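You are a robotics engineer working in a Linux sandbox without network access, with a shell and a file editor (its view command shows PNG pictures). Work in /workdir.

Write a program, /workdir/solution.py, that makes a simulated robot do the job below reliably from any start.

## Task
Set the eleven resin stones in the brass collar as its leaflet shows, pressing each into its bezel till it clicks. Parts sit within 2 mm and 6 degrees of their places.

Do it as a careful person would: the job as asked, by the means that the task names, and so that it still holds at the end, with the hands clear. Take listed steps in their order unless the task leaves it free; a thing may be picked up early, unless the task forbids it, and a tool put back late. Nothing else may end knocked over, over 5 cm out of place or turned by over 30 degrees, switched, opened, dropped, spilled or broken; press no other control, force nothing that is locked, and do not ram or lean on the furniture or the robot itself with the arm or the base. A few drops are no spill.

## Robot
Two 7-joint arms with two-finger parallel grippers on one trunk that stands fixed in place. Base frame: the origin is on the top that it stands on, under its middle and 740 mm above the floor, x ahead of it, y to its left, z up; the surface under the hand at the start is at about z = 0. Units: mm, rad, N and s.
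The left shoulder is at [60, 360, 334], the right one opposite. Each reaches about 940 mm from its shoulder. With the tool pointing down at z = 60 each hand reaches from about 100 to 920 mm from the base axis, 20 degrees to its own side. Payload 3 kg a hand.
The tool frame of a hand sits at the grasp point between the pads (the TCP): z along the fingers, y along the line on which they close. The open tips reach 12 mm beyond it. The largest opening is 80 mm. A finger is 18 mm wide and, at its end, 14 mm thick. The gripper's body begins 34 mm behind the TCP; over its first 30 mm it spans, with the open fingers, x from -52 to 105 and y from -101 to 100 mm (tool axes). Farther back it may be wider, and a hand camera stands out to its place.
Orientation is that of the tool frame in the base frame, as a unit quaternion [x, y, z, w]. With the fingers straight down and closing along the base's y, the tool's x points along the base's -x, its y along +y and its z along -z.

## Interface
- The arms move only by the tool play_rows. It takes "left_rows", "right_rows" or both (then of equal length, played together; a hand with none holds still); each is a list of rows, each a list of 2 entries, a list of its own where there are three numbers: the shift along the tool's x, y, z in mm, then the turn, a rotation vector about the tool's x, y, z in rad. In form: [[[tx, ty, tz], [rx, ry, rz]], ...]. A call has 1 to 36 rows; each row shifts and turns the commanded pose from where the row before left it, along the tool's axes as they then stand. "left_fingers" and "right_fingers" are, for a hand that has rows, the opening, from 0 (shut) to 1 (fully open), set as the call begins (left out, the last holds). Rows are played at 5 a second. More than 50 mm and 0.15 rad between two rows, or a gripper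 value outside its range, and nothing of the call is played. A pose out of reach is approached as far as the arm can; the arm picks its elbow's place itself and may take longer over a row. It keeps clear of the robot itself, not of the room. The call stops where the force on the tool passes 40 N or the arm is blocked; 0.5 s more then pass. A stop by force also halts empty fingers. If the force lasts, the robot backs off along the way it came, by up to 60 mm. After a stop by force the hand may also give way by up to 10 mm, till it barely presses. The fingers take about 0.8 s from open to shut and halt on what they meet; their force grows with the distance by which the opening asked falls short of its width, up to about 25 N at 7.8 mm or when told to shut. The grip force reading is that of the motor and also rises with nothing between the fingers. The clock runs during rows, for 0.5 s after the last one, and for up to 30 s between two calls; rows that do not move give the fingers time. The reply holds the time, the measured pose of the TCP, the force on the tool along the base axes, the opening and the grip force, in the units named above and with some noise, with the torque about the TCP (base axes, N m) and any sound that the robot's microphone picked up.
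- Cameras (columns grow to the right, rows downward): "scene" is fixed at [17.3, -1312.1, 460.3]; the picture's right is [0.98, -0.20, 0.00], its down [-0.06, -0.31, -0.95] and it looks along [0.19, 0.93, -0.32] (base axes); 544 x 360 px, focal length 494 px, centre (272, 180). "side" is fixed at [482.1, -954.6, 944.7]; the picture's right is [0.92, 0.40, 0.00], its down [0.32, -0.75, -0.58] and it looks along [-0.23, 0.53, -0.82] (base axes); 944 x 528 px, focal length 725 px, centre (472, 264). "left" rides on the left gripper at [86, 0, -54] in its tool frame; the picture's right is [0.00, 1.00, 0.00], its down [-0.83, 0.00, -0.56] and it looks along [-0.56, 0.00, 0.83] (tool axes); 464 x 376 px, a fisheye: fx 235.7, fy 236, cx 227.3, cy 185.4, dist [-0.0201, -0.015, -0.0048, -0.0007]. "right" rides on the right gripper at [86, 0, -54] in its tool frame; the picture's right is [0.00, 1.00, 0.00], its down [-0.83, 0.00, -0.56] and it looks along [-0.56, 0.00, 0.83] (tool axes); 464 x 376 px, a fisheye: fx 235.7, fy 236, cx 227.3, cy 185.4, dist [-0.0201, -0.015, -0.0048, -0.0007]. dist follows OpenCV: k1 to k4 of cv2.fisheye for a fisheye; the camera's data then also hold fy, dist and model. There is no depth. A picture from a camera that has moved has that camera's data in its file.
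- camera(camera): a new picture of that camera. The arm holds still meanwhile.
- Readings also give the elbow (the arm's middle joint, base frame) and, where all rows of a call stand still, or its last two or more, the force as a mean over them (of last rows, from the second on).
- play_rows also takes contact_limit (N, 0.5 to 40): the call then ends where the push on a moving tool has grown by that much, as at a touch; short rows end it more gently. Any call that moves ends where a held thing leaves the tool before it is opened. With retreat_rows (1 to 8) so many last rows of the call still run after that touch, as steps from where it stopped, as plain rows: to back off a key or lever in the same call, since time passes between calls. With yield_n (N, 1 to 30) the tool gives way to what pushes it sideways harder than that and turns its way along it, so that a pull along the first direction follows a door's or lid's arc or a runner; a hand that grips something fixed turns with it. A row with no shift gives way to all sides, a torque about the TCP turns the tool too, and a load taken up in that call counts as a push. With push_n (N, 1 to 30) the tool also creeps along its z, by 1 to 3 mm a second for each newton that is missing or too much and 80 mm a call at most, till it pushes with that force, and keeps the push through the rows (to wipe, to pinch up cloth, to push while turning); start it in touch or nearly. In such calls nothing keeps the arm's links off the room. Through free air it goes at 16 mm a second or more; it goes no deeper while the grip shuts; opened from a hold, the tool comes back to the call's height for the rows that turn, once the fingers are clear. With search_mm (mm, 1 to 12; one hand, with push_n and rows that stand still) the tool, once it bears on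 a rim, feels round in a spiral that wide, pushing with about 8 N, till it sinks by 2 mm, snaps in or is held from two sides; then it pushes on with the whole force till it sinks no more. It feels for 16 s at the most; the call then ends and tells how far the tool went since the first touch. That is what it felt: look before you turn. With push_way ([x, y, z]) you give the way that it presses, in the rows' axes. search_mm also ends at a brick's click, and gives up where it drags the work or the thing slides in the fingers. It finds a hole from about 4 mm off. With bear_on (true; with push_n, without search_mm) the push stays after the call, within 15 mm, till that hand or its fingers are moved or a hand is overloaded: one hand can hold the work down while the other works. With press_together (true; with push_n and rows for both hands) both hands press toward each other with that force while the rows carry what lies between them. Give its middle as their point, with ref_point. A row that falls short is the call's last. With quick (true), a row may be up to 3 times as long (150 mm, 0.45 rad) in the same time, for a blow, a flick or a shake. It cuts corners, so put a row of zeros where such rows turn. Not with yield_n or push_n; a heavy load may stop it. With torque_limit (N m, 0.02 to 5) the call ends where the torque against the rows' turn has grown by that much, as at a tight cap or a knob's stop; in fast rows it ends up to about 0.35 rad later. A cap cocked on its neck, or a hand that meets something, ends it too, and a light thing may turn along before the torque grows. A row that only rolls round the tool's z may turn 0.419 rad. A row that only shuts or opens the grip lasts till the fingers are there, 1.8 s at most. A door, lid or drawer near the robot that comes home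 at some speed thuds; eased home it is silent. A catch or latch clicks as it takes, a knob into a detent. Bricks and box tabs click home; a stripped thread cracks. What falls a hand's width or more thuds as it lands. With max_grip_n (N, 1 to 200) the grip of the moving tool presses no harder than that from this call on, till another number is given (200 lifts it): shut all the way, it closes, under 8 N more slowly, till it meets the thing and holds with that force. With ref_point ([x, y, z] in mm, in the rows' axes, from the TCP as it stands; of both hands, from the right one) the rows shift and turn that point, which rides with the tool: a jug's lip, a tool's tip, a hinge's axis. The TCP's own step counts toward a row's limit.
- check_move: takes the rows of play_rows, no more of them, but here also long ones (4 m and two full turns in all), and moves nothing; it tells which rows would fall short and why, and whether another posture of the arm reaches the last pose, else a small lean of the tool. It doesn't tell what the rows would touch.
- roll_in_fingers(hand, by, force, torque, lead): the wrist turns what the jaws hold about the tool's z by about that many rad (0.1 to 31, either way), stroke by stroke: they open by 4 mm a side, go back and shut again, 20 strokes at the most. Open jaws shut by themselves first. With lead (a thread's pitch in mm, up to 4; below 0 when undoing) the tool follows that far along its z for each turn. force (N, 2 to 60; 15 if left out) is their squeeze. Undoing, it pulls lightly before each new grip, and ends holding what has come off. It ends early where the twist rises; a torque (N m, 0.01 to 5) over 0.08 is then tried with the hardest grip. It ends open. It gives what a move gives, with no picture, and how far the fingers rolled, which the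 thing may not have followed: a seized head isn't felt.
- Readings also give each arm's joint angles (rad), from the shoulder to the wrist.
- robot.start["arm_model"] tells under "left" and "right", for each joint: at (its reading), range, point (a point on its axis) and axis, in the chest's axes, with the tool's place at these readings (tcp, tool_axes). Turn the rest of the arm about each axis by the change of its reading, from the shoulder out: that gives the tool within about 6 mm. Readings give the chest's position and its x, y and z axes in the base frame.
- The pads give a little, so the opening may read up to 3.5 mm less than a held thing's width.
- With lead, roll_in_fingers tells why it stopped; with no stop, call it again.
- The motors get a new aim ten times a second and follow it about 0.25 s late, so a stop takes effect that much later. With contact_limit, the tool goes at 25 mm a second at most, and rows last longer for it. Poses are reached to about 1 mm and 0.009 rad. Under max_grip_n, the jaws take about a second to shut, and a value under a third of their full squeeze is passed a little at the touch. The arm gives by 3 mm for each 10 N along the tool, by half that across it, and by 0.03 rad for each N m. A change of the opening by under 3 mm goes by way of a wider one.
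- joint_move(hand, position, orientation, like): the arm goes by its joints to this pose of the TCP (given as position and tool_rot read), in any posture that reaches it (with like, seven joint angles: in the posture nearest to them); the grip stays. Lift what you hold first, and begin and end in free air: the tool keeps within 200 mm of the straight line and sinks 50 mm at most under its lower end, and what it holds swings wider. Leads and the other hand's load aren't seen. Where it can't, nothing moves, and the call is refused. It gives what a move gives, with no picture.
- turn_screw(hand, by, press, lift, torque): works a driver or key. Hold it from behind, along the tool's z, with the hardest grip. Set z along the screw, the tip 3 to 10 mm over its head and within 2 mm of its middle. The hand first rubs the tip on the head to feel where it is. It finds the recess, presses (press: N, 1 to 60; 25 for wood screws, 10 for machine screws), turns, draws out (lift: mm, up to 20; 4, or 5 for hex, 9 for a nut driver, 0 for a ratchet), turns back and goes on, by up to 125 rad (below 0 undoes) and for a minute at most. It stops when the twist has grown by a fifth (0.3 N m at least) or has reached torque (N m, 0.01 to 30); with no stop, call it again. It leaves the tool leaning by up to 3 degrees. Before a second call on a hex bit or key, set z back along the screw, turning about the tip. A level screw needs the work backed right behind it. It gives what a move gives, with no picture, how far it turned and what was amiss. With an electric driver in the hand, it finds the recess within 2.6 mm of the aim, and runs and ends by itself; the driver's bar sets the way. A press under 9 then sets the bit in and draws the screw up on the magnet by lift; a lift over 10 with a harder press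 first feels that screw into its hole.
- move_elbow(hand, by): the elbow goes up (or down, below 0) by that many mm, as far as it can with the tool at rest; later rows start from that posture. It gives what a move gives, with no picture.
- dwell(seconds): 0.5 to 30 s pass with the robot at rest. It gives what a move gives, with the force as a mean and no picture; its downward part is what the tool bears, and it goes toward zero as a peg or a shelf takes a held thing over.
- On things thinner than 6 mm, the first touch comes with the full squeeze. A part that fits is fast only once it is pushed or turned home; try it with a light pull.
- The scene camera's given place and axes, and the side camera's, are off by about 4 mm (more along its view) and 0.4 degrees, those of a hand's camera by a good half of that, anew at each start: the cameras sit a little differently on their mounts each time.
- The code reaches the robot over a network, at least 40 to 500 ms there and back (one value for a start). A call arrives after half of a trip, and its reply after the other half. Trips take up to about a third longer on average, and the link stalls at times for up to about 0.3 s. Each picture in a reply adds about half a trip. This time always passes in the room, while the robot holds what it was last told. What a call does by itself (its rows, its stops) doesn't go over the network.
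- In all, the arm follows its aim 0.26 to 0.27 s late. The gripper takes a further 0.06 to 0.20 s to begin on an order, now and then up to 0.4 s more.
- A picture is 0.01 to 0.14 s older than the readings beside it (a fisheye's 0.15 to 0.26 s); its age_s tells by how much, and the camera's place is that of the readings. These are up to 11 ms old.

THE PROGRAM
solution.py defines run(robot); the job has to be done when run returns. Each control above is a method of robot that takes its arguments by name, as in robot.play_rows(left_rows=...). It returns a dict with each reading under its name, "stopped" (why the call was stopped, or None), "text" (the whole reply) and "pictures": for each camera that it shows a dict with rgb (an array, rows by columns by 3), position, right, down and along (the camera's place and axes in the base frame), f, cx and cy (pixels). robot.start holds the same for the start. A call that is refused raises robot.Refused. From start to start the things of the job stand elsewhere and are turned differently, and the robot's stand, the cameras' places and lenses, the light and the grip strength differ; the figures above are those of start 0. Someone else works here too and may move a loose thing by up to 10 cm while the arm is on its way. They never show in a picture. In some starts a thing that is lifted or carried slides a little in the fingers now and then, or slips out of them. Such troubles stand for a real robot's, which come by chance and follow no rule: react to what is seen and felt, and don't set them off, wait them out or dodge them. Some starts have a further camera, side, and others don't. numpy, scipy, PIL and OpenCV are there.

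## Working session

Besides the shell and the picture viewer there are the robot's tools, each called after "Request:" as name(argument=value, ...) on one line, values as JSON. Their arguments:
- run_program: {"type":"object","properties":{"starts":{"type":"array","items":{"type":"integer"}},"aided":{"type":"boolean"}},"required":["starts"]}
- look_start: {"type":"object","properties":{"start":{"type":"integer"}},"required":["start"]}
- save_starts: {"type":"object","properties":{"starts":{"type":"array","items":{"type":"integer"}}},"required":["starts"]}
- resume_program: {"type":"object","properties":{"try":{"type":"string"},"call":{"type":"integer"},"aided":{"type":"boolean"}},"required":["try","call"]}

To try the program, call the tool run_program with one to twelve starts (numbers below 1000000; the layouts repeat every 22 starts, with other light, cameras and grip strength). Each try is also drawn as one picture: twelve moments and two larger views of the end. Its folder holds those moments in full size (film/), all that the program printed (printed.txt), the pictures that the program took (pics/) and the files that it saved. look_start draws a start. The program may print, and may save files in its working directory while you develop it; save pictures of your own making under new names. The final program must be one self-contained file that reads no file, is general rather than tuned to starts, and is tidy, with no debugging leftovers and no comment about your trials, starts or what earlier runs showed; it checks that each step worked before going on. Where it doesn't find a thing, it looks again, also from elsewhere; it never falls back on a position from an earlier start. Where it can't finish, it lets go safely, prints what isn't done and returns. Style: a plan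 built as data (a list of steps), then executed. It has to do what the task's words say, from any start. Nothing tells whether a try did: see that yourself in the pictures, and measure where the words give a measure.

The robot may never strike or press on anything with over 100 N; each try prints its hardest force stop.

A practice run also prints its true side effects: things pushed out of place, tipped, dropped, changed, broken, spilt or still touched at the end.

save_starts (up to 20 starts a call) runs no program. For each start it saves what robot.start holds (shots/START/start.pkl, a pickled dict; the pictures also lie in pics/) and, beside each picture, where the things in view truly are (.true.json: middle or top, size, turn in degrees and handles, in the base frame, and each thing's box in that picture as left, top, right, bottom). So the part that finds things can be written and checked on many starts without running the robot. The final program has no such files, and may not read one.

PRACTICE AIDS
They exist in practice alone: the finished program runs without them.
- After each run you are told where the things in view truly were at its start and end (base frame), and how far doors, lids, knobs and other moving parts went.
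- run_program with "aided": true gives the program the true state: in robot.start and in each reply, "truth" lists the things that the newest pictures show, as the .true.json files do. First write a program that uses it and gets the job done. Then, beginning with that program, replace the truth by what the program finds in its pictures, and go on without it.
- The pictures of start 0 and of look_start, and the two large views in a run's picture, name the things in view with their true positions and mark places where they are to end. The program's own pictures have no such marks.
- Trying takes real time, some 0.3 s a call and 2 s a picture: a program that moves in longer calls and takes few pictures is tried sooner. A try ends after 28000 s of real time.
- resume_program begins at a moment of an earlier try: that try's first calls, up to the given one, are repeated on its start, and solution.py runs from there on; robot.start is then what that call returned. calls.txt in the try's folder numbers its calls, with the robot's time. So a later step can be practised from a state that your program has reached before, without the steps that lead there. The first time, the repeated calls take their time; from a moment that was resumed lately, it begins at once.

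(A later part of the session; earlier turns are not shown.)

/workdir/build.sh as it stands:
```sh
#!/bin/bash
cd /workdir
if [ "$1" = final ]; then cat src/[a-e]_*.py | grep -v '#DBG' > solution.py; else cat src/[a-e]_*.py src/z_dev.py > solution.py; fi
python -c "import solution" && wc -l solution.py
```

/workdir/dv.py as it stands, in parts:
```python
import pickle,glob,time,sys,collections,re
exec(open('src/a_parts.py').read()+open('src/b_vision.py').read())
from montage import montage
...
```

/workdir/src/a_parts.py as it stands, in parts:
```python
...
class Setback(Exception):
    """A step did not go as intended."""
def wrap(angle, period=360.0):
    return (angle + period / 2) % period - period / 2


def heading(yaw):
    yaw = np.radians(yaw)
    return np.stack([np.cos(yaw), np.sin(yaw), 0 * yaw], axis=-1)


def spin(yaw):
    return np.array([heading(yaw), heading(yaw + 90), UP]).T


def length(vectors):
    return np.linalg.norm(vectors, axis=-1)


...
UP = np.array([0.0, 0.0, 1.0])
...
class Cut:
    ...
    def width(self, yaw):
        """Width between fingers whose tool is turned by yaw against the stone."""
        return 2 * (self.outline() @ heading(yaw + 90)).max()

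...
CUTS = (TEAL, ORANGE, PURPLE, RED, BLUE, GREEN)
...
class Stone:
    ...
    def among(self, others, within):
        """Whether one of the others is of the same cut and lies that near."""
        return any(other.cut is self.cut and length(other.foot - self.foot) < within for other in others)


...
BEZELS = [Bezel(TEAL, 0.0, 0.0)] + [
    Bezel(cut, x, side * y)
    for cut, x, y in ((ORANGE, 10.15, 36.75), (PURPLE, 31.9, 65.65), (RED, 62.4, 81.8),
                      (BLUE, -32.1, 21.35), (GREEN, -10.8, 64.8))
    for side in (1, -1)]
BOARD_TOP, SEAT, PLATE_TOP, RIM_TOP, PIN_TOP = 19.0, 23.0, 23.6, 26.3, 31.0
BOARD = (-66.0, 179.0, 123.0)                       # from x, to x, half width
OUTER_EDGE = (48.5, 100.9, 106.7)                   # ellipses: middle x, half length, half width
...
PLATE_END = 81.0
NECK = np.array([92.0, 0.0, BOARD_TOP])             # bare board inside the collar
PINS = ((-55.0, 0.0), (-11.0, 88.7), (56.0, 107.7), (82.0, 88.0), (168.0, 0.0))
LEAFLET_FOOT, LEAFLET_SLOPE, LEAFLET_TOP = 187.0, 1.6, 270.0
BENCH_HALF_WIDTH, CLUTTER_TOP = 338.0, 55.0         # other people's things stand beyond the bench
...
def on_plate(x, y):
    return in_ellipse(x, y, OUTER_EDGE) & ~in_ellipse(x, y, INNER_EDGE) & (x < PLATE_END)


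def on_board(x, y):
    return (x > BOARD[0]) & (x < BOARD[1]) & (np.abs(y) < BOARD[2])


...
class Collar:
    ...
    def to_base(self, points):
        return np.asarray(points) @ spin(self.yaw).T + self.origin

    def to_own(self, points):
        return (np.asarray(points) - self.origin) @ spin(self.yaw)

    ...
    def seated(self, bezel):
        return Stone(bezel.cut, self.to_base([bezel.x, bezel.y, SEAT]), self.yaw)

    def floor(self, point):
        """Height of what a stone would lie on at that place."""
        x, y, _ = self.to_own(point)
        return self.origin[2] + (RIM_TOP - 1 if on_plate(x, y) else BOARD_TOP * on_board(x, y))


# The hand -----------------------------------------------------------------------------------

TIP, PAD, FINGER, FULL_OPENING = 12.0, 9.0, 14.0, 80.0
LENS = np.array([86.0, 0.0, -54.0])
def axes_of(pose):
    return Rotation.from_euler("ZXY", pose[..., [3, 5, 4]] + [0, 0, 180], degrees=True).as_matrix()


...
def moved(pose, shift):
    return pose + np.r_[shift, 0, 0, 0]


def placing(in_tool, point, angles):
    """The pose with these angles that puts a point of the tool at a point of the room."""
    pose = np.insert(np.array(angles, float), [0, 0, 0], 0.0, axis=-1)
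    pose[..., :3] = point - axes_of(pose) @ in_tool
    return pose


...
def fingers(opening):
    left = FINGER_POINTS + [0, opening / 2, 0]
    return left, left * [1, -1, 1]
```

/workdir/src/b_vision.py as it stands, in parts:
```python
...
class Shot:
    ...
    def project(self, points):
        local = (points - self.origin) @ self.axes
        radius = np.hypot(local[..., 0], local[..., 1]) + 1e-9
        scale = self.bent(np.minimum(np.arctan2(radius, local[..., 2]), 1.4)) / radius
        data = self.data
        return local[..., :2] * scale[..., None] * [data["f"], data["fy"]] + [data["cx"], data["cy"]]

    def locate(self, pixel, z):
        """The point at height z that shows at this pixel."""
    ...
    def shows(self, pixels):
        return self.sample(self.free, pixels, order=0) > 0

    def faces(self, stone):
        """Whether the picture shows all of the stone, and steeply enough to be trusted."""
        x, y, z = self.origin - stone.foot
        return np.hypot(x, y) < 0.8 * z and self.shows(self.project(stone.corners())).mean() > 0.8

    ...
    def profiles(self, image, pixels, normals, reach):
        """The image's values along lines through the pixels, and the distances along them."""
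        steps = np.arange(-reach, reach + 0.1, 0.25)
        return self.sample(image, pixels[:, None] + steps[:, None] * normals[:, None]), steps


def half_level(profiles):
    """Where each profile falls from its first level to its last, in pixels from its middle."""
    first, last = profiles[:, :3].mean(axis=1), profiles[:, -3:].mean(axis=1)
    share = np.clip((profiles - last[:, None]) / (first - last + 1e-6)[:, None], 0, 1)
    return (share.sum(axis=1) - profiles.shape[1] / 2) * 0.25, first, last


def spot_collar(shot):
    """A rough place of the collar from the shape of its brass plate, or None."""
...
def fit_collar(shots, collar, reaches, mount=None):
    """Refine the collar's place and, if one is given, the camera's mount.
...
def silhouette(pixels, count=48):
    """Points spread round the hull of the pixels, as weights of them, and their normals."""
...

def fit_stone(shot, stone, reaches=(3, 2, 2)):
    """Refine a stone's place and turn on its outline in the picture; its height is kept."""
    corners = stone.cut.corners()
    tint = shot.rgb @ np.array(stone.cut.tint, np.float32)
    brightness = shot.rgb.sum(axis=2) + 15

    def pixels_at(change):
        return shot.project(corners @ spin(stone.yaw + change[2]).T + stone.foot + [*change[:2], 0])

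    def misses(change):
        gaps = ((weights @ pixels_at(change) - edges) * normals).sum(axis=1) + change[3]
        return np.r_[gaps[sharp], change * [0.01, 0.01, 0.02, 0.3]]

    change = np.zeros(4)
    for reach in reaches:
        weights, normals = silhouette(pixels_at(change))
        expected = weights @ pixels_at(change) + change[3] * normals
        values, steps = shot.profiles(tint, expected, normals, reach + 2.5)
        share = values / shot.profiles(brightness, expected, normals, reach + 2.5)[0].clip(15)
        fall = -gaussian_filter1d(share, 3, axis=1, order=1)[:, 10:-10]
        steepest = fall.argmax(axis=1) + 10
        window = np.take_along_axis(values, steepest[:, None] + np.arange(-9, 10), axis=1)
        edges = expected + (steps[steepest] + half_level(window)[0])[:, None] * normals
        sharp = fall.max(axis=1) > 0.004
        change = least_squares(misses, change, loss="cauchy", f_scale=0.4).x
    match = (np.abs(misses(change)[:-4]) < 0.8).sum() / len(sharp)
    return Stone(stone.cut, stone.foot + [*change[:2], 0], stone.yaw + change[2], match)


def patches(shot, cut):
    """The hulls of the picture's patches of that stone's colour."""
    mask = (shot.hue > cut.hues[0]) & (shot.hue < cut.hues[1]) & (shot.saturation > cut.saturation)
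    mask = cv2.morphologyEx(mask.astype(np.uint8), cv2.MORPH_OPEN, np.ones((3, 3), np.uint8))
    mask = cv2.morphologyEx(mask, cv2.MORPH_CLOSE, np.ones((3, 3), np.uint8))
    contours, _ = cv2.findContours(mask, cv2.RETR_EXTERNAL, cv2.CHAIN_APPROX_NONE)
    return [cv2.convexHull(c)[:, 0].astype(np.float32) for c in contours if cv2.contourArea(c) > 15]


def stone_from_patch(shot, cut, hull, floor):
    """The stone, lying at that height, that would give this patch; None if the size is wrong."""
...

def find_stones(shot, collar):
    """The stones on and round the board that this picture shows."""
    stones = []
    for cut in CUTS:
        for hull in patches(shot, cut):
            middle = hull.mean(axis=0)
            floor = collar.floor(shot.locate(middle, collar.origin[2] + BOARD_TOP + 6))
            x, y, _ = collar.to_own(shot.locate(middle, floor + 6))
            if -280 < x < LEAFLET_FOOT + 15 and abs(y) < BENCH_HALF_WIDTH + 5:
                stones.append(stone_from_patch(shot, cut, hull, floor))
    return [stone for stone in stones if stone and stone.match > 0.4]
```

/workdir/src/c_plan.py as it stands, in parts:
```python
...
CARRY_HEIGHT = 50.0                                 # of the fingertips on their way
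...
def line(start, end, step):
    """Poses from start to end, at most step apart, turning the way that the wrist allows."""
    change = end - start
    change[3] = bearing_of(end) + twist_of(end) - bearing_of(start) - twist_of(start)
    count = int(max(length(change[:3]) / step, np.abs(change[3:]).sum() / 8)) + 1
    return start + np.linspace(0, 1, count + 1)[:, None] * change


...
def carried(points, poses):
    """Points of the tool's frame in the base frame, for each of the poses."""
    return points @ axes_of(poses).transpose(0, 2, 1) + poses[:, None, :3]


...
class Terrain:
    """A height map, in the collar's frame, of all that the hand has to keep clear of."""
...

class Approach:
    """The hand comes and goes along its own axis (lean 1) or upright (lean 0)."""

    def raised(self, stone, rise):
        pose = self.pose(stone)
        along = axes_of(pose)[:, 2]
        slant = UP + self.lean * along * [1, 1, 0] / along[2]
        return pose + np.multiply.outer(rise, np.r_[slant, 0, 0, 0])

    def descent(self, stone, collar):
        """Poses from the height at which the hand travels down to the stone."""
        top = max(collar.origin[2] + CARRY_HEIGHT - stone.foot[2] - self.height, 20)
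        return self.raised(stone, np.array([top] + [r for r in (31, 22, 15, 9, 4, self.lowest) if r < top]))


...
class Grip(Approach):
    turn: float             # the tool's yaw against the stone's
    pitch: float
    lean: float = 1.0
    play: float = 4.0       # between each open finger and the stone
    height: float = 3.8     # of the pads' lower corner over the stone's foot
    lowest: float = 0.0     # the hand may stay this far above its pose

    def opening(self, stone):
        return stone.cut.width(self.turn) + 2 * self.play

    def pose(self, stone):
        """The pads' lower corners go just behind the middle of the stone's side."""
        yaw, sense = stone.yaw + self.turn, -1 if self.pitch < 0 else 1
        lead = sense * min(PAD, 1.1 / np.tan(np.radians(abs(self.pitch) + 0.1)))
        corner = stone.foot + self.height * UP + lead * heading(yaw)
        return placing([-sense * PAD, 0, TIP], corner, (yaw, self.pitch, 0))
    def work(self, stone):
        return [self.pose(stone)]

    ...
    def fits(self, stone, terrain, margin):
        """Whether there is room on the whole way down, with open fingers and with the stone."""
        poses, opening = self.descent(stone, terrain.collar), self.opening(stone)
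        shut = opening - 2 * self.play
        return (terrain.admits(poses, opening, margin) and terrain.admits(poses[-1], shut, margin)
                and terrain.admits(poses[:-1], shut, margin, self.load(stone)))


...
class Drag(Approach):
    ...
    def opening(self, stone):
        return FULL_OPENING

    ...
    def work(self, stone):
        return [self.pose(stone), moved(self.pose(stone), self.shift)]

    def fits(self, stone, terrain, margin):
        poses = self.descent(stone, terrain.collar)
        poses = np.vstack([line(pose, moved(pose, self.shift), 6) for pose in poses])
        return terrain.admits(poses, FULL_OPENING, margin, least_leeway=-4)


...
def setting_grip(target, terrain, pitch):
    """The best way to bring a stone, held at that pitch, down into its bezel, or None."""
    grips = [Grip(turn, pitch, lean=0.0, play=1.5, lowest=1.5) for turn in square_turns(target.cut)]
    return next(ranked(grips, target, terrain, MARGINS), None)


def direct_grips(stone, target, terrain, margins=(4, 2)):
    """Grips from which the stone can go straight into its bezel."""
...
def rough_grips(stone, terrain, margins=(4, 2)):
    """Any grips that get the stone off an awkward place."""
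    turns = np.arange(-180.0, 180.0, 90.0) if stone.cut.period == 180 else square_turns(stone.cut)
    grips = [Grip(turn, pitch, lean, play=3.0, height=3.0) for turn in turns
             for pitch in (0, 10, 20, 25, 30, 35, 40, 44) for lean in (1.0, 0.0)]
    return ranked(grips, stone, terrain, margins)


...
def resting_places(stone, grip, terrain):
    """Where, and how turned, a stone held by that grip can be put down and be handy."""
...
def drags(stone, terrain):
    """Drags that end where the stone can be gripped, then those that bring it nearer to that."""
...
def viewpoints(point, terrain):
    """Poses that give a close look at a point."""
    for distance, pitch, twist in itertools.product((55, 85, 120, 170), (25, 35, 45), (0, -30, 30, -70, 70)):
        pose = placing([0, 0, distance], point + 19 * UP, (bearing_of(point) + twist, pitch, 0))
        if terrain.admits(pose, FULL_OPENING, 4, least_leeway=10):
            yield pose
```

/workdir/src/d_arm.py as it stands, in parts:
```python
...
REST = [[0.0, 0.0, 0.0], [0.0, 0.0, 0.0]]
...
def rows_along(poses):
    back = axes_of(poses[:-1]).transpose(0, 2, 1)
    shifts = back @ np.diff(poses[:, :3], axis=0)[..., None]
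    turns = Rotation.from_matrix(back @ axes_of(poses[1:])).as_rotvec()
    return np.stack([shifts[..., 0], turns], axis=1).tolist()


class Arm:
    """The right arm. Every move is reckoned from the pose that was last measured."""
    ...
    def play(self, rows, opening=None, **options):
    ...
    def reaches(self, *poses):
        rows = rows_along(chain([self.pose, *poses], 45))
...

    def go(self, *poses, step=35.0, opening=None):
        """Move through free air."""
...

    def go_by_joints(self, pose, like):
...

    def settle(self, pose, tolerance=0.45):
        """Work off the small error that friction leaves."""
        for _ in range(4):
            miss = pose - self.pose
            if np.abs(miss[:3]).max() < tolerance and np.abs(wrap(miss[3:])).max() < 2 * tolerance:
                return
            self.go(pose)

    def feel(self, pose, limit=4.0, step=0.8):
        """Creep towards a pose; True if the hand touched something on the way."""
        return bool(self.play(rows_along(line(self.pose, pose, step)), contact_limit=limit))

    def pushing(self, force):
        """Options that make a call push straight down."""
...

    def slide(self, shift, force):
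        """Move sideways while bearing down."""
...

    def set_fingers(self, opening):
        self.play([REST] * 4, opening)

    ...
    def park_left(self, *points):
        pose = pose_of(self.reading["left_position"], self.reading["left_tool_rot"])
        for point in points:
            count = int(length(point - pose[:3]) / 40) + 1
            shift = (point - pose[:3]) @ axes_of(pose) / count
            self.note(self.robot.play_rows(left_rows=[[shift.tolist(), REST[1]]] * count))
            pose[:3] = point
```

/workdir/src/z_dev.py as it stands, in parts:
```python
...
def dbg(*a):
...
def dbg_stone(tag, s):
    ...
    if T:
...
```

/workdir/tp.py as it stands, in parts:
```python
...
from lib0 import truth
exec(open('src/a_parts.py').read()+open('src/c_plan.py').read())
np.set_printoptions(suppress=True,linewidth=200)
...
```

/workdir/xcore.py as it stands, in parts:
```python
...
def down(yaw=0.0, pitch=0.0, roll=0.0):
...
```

```bash
cd /workdir && cat > ed.py <<'EOF'
def sub(f,a,b):
    f='/workdir/src/'+f; s=open(f).read(); assert s.count(a)==1,(f,s.count(a),a); open(f,'w').write(s.replace(a,b))
def between(f,a,b,new):
    f='/workdir/src/'+f; s=open(f).read(); i=s.index(a); j=s.index(b,i) if b else len(s); open(f,'w').write(s[:i]+new+s[j:])
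EOF
python - <<'EOF'
from ed import *
sub('a_parts.py','BOARD = (-66.0, 179.0, 123.0) ','BOARD = (-69.5, 181.0, 125.0) ')
sub('a_parts.py','''def on_board(x, y):
    return (x > BOARD[0]) & (x < BOARD[1]) & (np.abs(y) < BOARD[2])''','''def on_board(x, y, grow=0.0):
    return (x > BOARD[0] - grow) & (x < BOARD[1] + grow) & (np.abs(y) < BOARD[2] + grow)''')
between('a_parts.py','\n    def floor(self, point):','\n\n# The hand','')
between('b_vision.py','def fit_stone(','def patches(','''def fit_stone(shot, stone, reaches=(3, 2, 2), slide=None):
    """Refine a stone's place and turn on its outline in the picture; its height is kept.

    A stone between the pads can only move along slide, and only its two free ends count.
    """
    corners = stone.cut.corners()
    tint = shot.rgb @ np.array(stone.cut.tint, np.float32)
    brightness = shot.rgb.sum(axis=2) + 15

    def changed(change):
        if slide is not None:
            return Stone(stone.cut, stone.foot + change[0] * slide, stone.yaw)
        return Stone(stone.cut, stone.foot + [*change[:2], 0], stone.yaw + change[2])

    def pixels_at(change):
        trial = changed(change)
        return shot.project(corners @ spin(trial.yaw).T + trial.foot)

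    def misses(change):
        gaps = ((weights @ pixels_at(change) - edges) * normals).sum(axis=1) + change[3]
        return np.r_[gaps[sharp], change * [0.01, 0.01, 0.02, 0.3]]

    change = np.zeros(4)
    for reach in reaches:
        weights, normals = silhouette(pixels_at(change))
        if slide is not None:
            weights, normals = (part[np.abs(normals[:, 1]) > 0.75] for part in (weights, normals))
        expected = weights @ pixels_at(change) + change[3] * normals
        values, steps = shot.profiles(tint, expected, normals, reach + 2.5)
        share = values / shot.profiles(brightness, expected, normals, reach + 2.5)[0].clip(15)
        fall = -gaussian_filter1d(share, 3, axis=1, order=1)[:, 10:-10]
        steepest = fall.argmax(axis=1) + 10
        window = np.take_along_axis(values, steepest[:, None] + np.arange(-9, 10), axis=1)
        edges = expected + (steps[steepest] + half_level(window)[0])[:, None] * normals
        sharp = fall.max(axis=1) > 0.004
        change = least_squares(misses, change, loss="cauchy", f_scale=0.4).x
    return replace(changed(change), match=(np.abs(misses(change)[:-4]) < 0.8).sum() / len(sharp))


''')
between('b_vision.py','def find_stones(',None,'''def find_stones(shot, collar):
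    """The stones on and round the board that this picture shows."""
    def place(pixel, floor):
        return collar.to_own(shot.locate(pixel, collar.origin[2] + floor + 6))[:2]

    stones = []
    for cut in CUTS:
        for hull in patches(shot, cut):
            middle = hull.mean(axis=0)
            floor = 0.0
            if on_board(*place(middle, floor), grow=3):
                floor = RIM_TOP - 1 if on_plate(*place(middle, RIM_TOP - 1)) else BOARD_TOP
            x, y = place(middle, floor)
            if -280 < x < LEAFLET_FOOT + 15 and abs(y) < BENCH_HALF_WIDTH + 5:
                stones.append(stone_from_patch(shot, cut, hull, collar.origin[2] + floor))
    return [stone for stone in stones if stone and stone.match > 0.4]
''')
sub('d_arm.py','def settle(self, pose, tolerance=0.45):','def settle(self, pose, tolerance=0.8):')
sub('d_arm.py','''        """Creep towards a pose; True if the hand touched something on the way."""
        return bool(self.play(rows_along(line(self.pose, pose, step)), contact_limit=limit))''','''        """Creep towards a pose; True if the hand touched something on the way."""
        return bool(self.play(rows_along(line(self.pose, pose, step)) + [REST], contact_limit=limit))''')
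EOF
cat > src/e_job.py <<'EOF'


# The job ------------------------------------------------------------------------------------

HIGH_VIEWS = [np.array([385.0, y, 300.0, 0.0, 25.0, 0.0]) for y in (-300, -450, -130, 20)]
UPRIGHT_ARM = [0.2, -0.3, 0.0, 2.4, 0.0, 1.4, 0.2]     # joint angles with the elbow on top
ABOVE_BEZEL = 7.0       # of a stone's foot over its seat, for the last look
IN_BEZEL = 2.2          # a foot nearer to the seat than this has passed the rim


@dataclass(frozen=True)
class Load:
    """A stone in the fingers."""
    cut: Cut
    grip: Grip
    foot: np.ndarray    # in the tool's frame
    turn: float         # the tool's yaw against the stone's

    def at(self, pose):
        return Stone(self.cut, pose[:3] + axes_of(pose) @ self.foot, pose[3] - self.turn)

    def pose_for(self, foot, yaw):
        return placing(self.foot, foot, (yaw + self.turn, self.grip.pitch, 0))


class Job:
    def __init__(self, robot):
        self.arm = Arm(robot)
        self.board = None   # the collar as first measured; it has some play between the pins
        self.collar = None
        self.loose = []     # stones that lie about
        self.done = []      # bezels that hold their stone
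        self.load = None

    # Knowing where things are

    def terrain(self, without=None, filled=None):
        stones = [stone for stone in self.loose if stone is not without]
        return Terrain(self.board, stones + [self.collar.seated(b) for b in filled or self.done])

    def observe(self):
        """Take a picture, bring the list of loose stones up to date, and return those seen."""
        shot = self.arm.shot()
        taken = [self.collar.seated(bezel) for bezel in self.done]
        taken += [self.load.at(self.arm.pose)] if self.load else []
        seen = [stone for stone in find_stones(shot, self.board) if not stone.among(taken, 12)]
        sure = [stone for stone in seen if shot.faces(stone)]
        kept = [stone for stone in self.loose if not shot.faces(stone) and not stone.among(sure, 16)]
        self.loose = sure + kept + [s for s in seen if not shot.faces(s) and not s.among(kept, 16)]
        dbg("saw", [f"{s.cut.name[:2]}{s.foot[:2]}{s.yaw:.0f}/{s.match:.2f}" for s in sure], "of", len(self.loose))  #DBG
        return seen

    def look_again(self, stone):
        near = [other for other in self.observe() if other.among([stone], 130)]
        if not near:
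            raise Setback(f"the {stone.cut.name} stone is not where it was")
        found = min(near, key=lambda other: length(other.foot - stone.foot))
        period = stone.cut.period
        found.yaw = stone.yaw + (wrap(found.yaw - stone.yaw, period) if period else 0)
        self.loose = [found] + [other for other in self.loose if not other.among([found], 15)]
        dbg_stone("look", found)  #DBG
        return found

    def look_closely(self, stone):
        if not any(self.travel(pose) for pose in itertools.islice(viewpoints(stone.foot, self.terrain()), 6)):
            raise Setback(f"there is no close view of the {stone.cut.name} stone")
        return self.look_again(stone)

    def view(self, x, y, height, yaw=0.0):
        """Bring the camera over a point of the collar's frame."""
        lens = self.board.to_base([x, y, height])
        return self.travel(placing(LENS, lens, (self.board.yaw + yaw, 25, 0)))

    def wanted(self, cut):
        return sum(bezel.cut is cut and bezel not in self.done for bezel in BEZELS)

    def candidates(self, cut):
        """The loose stones of that cut, no more than are wanted, the surest first."""
        stones = sorted((stone for stone in self.loose if stone.cut is cut), key=lambda stone: -stone.match)
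        return stones[:self.wanted(cut)]

    def nearest(self, cut, point):
        if not self.candidates(cut):
            raise Setback(f"no {cut.name} stone is in sight")
        return min(self.candidates(cut), key=lambda stone: length(stone.foot - point))

    # Getting about

    def travel(self, end, opening=None, then=()):
        """Go to a pose above the work, if there is a way there and on to further poses."""
        corners = (self.load.at(end).corners() - end[:3]) @ axes_of(end) if self.load else None
        routes = self.terrain().routes(self.arm.pose, end, max(self.arm.gap, opening or 0), corners)
        for route in itertools.islice(routes, 3):
            if self.arm.reaches(*route, *then):
                self.arm.go(*route, opening=opening)
                return True
        return False

    def approach(self, stone, options):
        """Hover over a stone by one of the options, till a last picture agrees with the plan.

        Returns the option, or None if none will do, and the stone as last seen.
        """
        for _ in range(4):
            for way in itertools.islice(options(stone), 15):
                if self.travel(way.descent(stone, self.board)[0], way.opening(stone), way.work(stone)):
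                    break
            else:
                return None, stone
            planned, stone = stone, self.look_again(stone)
            if length(stone.foot - planned.foot) < 4 and way.fits(stone, self.terrain(stone), way.least_margin):
                dbg("WAY", way)  #DBG
                return way, stone
        raise Setback(f"no two pictures of the {stone.cut.name} stone agree")

    def rise(self, lean=0.0):
        """Lift the fingertips to the height at which the hand travels."""
        pose = self.arm.pose
        lowest = carried(np.vstack(fingers(self.arm.gap)), pose[None])[..., 2].min()
        height = self.board.origin[2] + CARRY_HEIGHT - lowest
        if height > 3:
            self.arm.go(moved(pose, height * slant(pose, lean)), step=12)

    # Handling a stone

    def pick(self, stone, grip):
        arm, pose = self.arm, grip.pose(stone)
        arm.go(grip.raised(stone, 14))
        arm.settle(grip.raised(stone, 14), 1.0)
        if arm.feel(moved(pose, 0.5 * UP), limit=5, step=2.0) and arm.pose[2] > pose[2] + 2:
            raise Setback(f"the fingers met something beside the {stone.cut.name} stone")
        arm.settle(pose, 1.0)
        arm.set_fingers(0)
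        self.loose.remove(stone)
        if not -5 < arm.gap - stone.cut.width(grip.turn) < 2.5:
            raise Setback(f"the fingers shut to {arm.gap:.0f} mm on the {stone.cut.name} stone")
        foot = (stone.foot - arm.pose[:3]) @ axes_of(arm.pose) * [1, 0, 1]
        turn = grip.turn + (0 if stone.cut.sides else wrap(arm.pose[3] - pose[3]))
        self.load = Load(stone.cut, grip, foot, turn)
        self.rise(grip.lean)
        self.check_load()

    def check_load(self):
        if self.arm.gap < 8:
            raise Setback(f"the {self.load.cut.name} stone slipped out of the fingers")

    def let_go(self, play, lean=0.0):
        self.arm.set_fingers(max(self.arm.gap, self.load.cut.width(self.load.turn)) + 2 * play)
        self.load = None
        self.rise(lean)

    def put_down(self, suits=lambda place: True):
        """Lay the stone in the fingers on a free place of the mat, and return that place."""
        arm, load = self.arm, self.load
        places = resting_places(load.at(arm.pose), load.grip, self.terrain())
        for place in itertools.islice(filter(suits, places), 12):
            if self.travel(load.grip.descent(place, self.board)[0], then=load.grip.work(place)):
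                self.observe()
                if load.grip.fits(place, self.terrain(), 2):
                    break
        else:
            raise Setback(f"there is no place for the {load.cut.name} stone")
        self.check_load()
        arm.go(load.grip.raised(place, 10), step=15)
        arm.feel(load.pose_for(place.foot - 1.5 * UP, place.yaw), limit=3, step=1.0)
        self.let_go(load.grip.play, load.grip.lean)
        return place

    def drag(self, stone, drag):
        """Slide a stone over the mat, and return the place where it should end."""
        arm, pose = self.arm, drag.pose(stone)
        arm.go(drag.raised(stone, 9), moved(pose, 3.5 * UP), step=12)
        arm.settle(moved(pose, 3.5 * UP))
        if not arm.feel(moved(pose, -3 * UP), limit=2, step=0.5):
            raise Setback(f"the fingertip missed the {stone.cut.name} stone")
        arm.slide(drag.shift, force=3.0)
        self.rise(drag.lean)
        return replace(stone, foot=stone.foot + drag.shift)

    def grips_for(self, stone, bezel, margins=(4, 2)):
        """The grips that lead into that bezel, once the earlier ones are filled."""
        terrain = self.terrain(stone, filled=BEZELS[:BEZELS.index(bezel)])
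        return direct_grips(stone, self.collar.seated(bezel), terrain, margins)

    def shift(self, stone, bezel):
        """Carry a stone to a handier place or, where no grip reaches it, drag it."""
        grip, stone = self.approach(stone, lambda stone: rough_grips(stone, self.terrain(stone)))
        if grip:
            self.pick(stone, grip)
            return self.look_again(self.put_down(lambda place: any(self.grips_for(place, bezel, (4,)))))
        drag, stone = self.approach(stone, lambda stone: drags(stone, self.terrain(stone)))
        if not drag:
            raise Setback(f"the {stone.cut.name} stone lies out of the hand's reach")
        return self.look_again(self.drag(stone, drag))

    def make_handy(self, stone, bezel):
        if not any(self.grips_for(stone, bezel, (4,))):
            stone = self.look_closely(stone)
        for _ in range(6):
            if any(self.grips_for(stone, bezel)):
                return stone
            stone = self.shift(stone, bezel)
        raise Setback(f"the {stone.cut.name} stone does not come within reach")

    def take(self, bezel):
        """Pick up a stone for that bezel."""
        stone = self.nearest(bezel.cut, self.collar.seated(bezel).foot)
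        for _ in range(3):
            grip, stone = self.approach(self.make_handy(stone, bezel), lambda stone: self.grips_for(stone, bezel))
            if grip:
                return self.pick(stone, grip)
            stone = self.shift(stone, bezel)
        raise Setback(f"there is no grip on the {bezel} stone")

    def over(self, bezel, height, turn=0.0):
        """The pose that holds the stone that far above its seat."""
        target = self.collar.seated(bezel)
        return self.load.pose_for(target.foot + height * UP, target.yaw + turn)

    def line_up(self, bezel):
        """Hold the stone just over its bezel, and measure both in the same picture."""
        arm, load = self.arm, self.load
        arm.go(self.over(bezel, ABOVE_BEZEL + 1), step=10)
        self.check_load()
        shot = arm.shot()
        collar, _, agreeing = fit_collar([shot], self.collar, (4, 2, 2))
        dbg("collar", collar.origin, collar.yaw, agreeing)  #DBG
        if agreeing > 40:
            self.collar = collar
        expected = load.at(arm.pose)
        seen = fit_stone(shot, expected, (6, 4, 2, 2), slide=heading(arm.pose[3]))
        dbg("held", (seen.foot - expected.foot) @ spin(arm.pose[3]), seen.match)  #DBG
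        dbg_stone("expected", expected); dbg_stone("seen", seen)  #DBG
        if seen.match < 0.3:
            raise Setback(f"the {load.cut.name} stone sits askew in the fingers")
        self.load = replace(load, foot=(seen.foot - arm.pose[:3]) @ axes_of(arm.pose))

    def insert(self, bezel):
        """Lower the stone into its bezel and push; True once it has clicked."""
        arm, clicks = self.arm, self.arm.clicks

        def height():
            return arm.pose[2] - self.over(bezel, 0)[2]

        arm.settle(self.over(bezel, 5), 0.55)
        arm.feel(self.over(bezel, -1.5), limit=4, step=0.6)
        dbg("touch", (arm.pose - self.over(bezel, 0))[:3], arm.clicks - clicks)  #DBG
        for radius in (2.5, 4):
            if arm.clicks == clicks and height() > IN_BEZEL:
                arm.play([REST] * 3, search_mm=radius, **arm.pushing(14))
                dbg("searched", (arm.pose - self.over(bezel, 0))[:3], arm.clicks - clicks)  #DBG
        self.check_load()
        if arm.clicks == clicks and height() > IN_BEZEL + 0.7:
            raise Setback(f"the {bezel} stone does not go into its bezel")
        for turn in (0, 4, -8, 12, -16) if bezel.cut.period else (0,):
            if arm.clicks == clicks:
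                arm.twist(turn, force=12.0)
                dbg("twisted", turn, (arm.pose - self.over(bezel, 0))[:4], arm.clicks - clicks)  #DBG
        if arm.clicks == clicks and bezel.cut.period:
            arm.twist(8, force=3.0)
        return arm.clicks > clicks

    def press(self, bezel):
        """Press the stone with the shut fingertips; True if it clicked."""
        arm, clicks = self.arm, self.arm.clicks
        top = self.collar.seated(bezel).foot + bezel.cut.height * UP
        above, below = (placing([-PAD, 0, TIP], top + rise * UP, (*arm.pose[3:5], 0)) for rise in (7, -5))
        arm.set_fingers(0)
        arm.go(above, step=10)
        arm.settle(above)
        arm.feel(below, limit=18, step=0.5)
        dbg("pressed", arm.pose[2] - below[2] - 5, arm.clicks - clicks)  #DBG
        self.rise()
        return arm.clicks > clicks

    # The steps of the plan

    def make_room(self):
        x, y, _ = self.arm.reading["left_position"]
        self.arm.park_left(np.array([x, y + 30, 400.0]), np.array([570.0, 260.0, 420.0]))
        self.arm.go_by_joints(HIGH_VIEWS[0], UPRIGHT_ARM)

    def find_collar(self):
        for pose in HIGH_VIEWS:
            self.arm.go(pose, opening=FULL_OPENING)
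            shot = self.arm.shot()
            rough = spot_collar(shot)
            if rough:
                collar, _, agreeing = fit_collar([shot], rough, (4, 3, 2))
                if agreeing > 40:
                    self.board = self.collar = collar
                    return
        raise Setback("the collar is not in sight")

    def feel_board(self):
        """Touch the board inside the collar to learn its height."""
        arm, spot = self.arm, self.board.to_base(NECK)
        hover, above, below = (placing([-PAD, 0, TIP], spot + rise * UP, (self.board.yaw, 25, 0))
                               for rise in (40, 6, -6))
        if not self.travel(hover, opening=0):
            raise Setback("the board is out of reach")
        arm.go(above, step=12)
        touched = arm.feel(below, limit=2.5, step=0.6)
        offset = arm.pose[2] - below[2] - 6
        dbg("board", offset)  #DBG
        self.rise()
        if not touched or abs(offset) > 4.5:
            raise Setback("the board is not at the height expected")
        self.board = self.collar = replace(self.board, origin=self.board.origin + offset * UP)

    def calibrate(self):
        """Measure the collar and the camera's mount together, from several sides."""
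        self.arm.set_fingers(FULL_OPENING)
        views = ((9, -45, 175, 60), (-11, 0, 175, 0), (9, 45, 175, -60), (10, 170, 290, 0), (10, -170, 290, 0))
        shots = [self.arm.shot() for view in views if self.view(*view)]
        if len(shots) < 3:
            raise Setback("there are too few views of the collar")
        collar, mount, agreeing = fit_collar(shots, self.collar, (7, 5, 3, 2), self.arm.mount)
        dbg("calibrated", collar.origin, collar.yaw, agreeing); dbg("mount", *mount)  #DBG
        if agreeing < 60:
            raise Setback("the pictures of the collar do not agree")
        self.board, self.collar, self.arm.mount = collar, collar, mount

    def survey(self):
        """Look over the bench until all the stones that are still to be set are known."""
        def missing():
            return [cut.name for cut in CUTS if len(self.candidates(cut)) < self.wanted(cut)]

        views = [(10, -170, 290), (0, 0, 290), (10, 170, 290)]
        further = [(x, y, 230) for x in (70, -50) for y in (260, 130, 0, -130, -260)]
        for view in views + further:
            if (view in views or missing()) and self.view(*view):
                self.observe()
        if missing():
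            raise Setback("stones not in sight: " + ", ".join(missing()))

    def lay_out(self, cut):
        bezel = [bezel for bezel in BEZELS if bezel.cut is cut][-1]
        for known in self.candidates(cut):
            self.make_handy(self.nearest(cut, known.foot), bezel)

    def set_stone(self, bezel):
        self.take(bezel)
        target, load = self.collar.seated(bezel), self.load
        setting = setting_grip(target, self.terrain(), load.grip.pitch)
        if setting:
            self.load = replace(load, turn=load.turn - load.grip.turn + setting.turn)
        if not setting or not self.travel(setting.descent(target, self.board)[0]):
            raise Setback(f"there is no way to the {bezel} bezel")
        self.line_up(bezel)
        clicked = self.insert(bezel)
        self.let_go(setting.play)
        if not clicked and not self.press(bezel):
            raise Setback(f"the {bezel} stone did not click")
        self.done.append(bezel)
        dbg("SET", bezel)  #DBG

    def inspect(self):
        """Check in a picture that every bezel holds its stone."""
        if not self.view(10, 0, 190):
            raise Setback("there is no view of the collar")
        shot = self.arm.shot()
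        self.collar = fit_collar([shot], self.collar, (3, 2))[0]
        for bezel in BEZELS:
            target = self.collar.seated(bezel)
            seen = fit_stone(shot, target)
            dbg("inspect", bezel, seen.foot - target.foot, seen.yaw - target.yaw, seen.match)  #DBG
            if seen.match < 0.3 or length(seen.foot - target.foot) > 3:
                raise Setback(f"the {bezel} stone does not show in its bezel")

    def withdraw(self):
        if not self.travel(HIGH_VIEWS[0]):
            self.arm.go(moved(self.arm.pose, 60 * UP))

    # After a setback

    def empty_hand(self):
        if self.load and self.arm.gap < 8:
            self.load = None
        if not self.load:
            self.arm.set_fingers(self.arm.gap + 4)
        self.rise()
        if self.load:
            self.put_down()

    def recover(self):
        if self.board:
            self.empty_hand()
            if self.loose:
                self.survey()


@dataclass(frozen=True)
class Step:
    name: str
    action: object
    arguments: tuple = ()
    attempts: int = 4
    needed: bool = True


PLAN = [
    Step("make room for the right arm", Job.make_room),
    Step("find the collar", Job.find_collar),
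    Step("feel the board", Job.feel_board, needed=False),
    Step("measure the collar", Job.calibrate),
    Step("find the stones", Job.survey, attempts=2, needed=False),
    *[Step(f"lay out the {cut.name} stones", Job.lay_out, (cut,), needed=False) for cut in CUTS],
    *[Step(f"set the {bezel} stone", Job.set_stone, (bezel,), attempts=7) for bezel in BEZELS],
    Step("check the collar", Job.inspect, attempts=2),
]


def succeeds(job, name, action, *arguments):
    try:
        action(job, *arguments)
        return True
    except (Setback, job.arm.robot.Refused) as setback:
        print(f"{name}: {setback}")
        dbg("SETBACK", setback)  #DBG
        return False


def carry_out(job, step):
    for _ in range(step.attempts):
        dbg("=====", step.name, _)  #DBG
        if succeeds(job, step.name, step.action, *step.arguments):
            return True
        any(succeeds(job, "recover", Job.recover) or not job.load for _ in range(3))
    return not step.needed


def run(robot):
    job = Job(robot)
    left = list(itertools.dropwhile(lambda step: carry_out(job, step), PLAN))
    if job.board:
        succeeds(job, "withdraw", Job.withdraw)
    print("Not done: " + "; ".join(step.name for step in left) if left else "All eleven stones are set.")
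EOF
python - <<'EOF'
from ed import *
sub('a_parts.py','NECK = np.array([92.0, 0.0, BOARD_TOP]) ','NECK = np.array([67.0, 0.0, BOARD_TOP]) ')
between('c_plan.py','class Approach:','    def descent(','''def slant(pose, lean):
    """The shift that lifts the hand by 1 mm, along its own axis (lean 1) or upright (lean 0)."""
    along = axes_of(pose)[:, 2]
    return UP + lean * along * [1, 1, 0] / along[2]


class Approach:
    def raised(self, stone, rise):
        pose = self.pose(stone)
        return pose + np.multiply.outer(rise, np.r_[slant(pose, self.lean), 0, 0, 0])

''')
sub('c_plan.py','''    lowest: float = 0.0     # the hand may stay this far above its pose
''','''    lowest: float = 0.0     # the hand may stay this far above its pose
    least_margin = 2
''')
sub('c_plan.py','''    lean: float
    lowest: float = 0.0
''','''    lean: float
    lowest = 0.0
    least_margin = 1
''')
sub('d_arm.py','''    def set_fingers(''','''    def twist(self, angle, force):
        """Turn about the upright while bearing down."""
        turning = line(self.pose, self.pose + [0, 0, 0, angle, 0, 0], 1)
        self.play(rows_along(turning) + [REST] * 5, **self.pushing(force))

    def set_fingers(''')
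EOF
./build.sh; (OMP_NUM_THREADS=1 python tp.py 0 1 2 3 4 5 6 7 8 9 10 > /tmp/a.txt 2>&1 & OMP_NUM_THREADS=1 python tp.py 11 12 13 14 15 16 17 18 19 20 21 > /tmp/b.txt 2>&1; wait); cat /tmp/a.txt /tmp/b.txt | grep -E "NO|UNS|Error|^(3|6|12|15) "
```

```text
1416 solution.py
3 18s te(411,-441) grip a63p10 | or(170,-250) grip a15p40 | pu(202,-79) grip a-37p25 | re(167,-350) drag a40p58 lw1 [ 34 -34] grip a-1p44 | bl(195,-294) drag a-33p35 lw14 [-8 14] grip a46p40
6 12s pu(334,-541) grip a-20p0 | bl(180,-349) drag a-47p40 lw9 [17 62]
12 25s or(177,-351) drag a-40p42r-3 lw7 [ 0 96] grip a-7p40 | or(216,-497) drag a58p30 lw50 [-8 14] | re(470,-174) drag a73p30 lw35 [-8 14] grip a-26p0
15 20s or(141,-225) grip a-14p40 | bl(167,-337) drag a-51p48r3 lw1 [24 42] grip a45p44 | gr(395,-252) drag a17p30 lw91 [-8 14]
```

```bash
cd /workdir && ./build.sh && cat > sm.py <<'EOF'
import sys,glob,re
for d in sorted(sum((glob.glob('runs/'+a+'_*') for a in sys.argv[1:]),[])):
    try: L=open(d+'/log.txt').read().split('\n')
    except OSError: print(d,'no log'); continue
    c=lambda p:sum(l.startswith(p) for l in L)
    print(d[5:],'set',c('SET '),'search',c('searched'),'twist',c('twisted'),'press',c('pressed'),'drag',c('WAY Drag'),'grips',c('WAY Grip'),'refused',sum(' check ' in l for l in L),'maxq3',max(abs(float(x)) for x in re.findall(r'q3 (\S+)','\n'.join(L))),L[-2])
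    step=''
    for i,l in enumerate(L):
        if l.startswith('====='): step=l[6:]
        if l.startswith('SETBACK') or l.startswith('Traceback'): print('    line',i+1,step,'::',l[8:200])
EOF
```

```text
1416 solution.py
```

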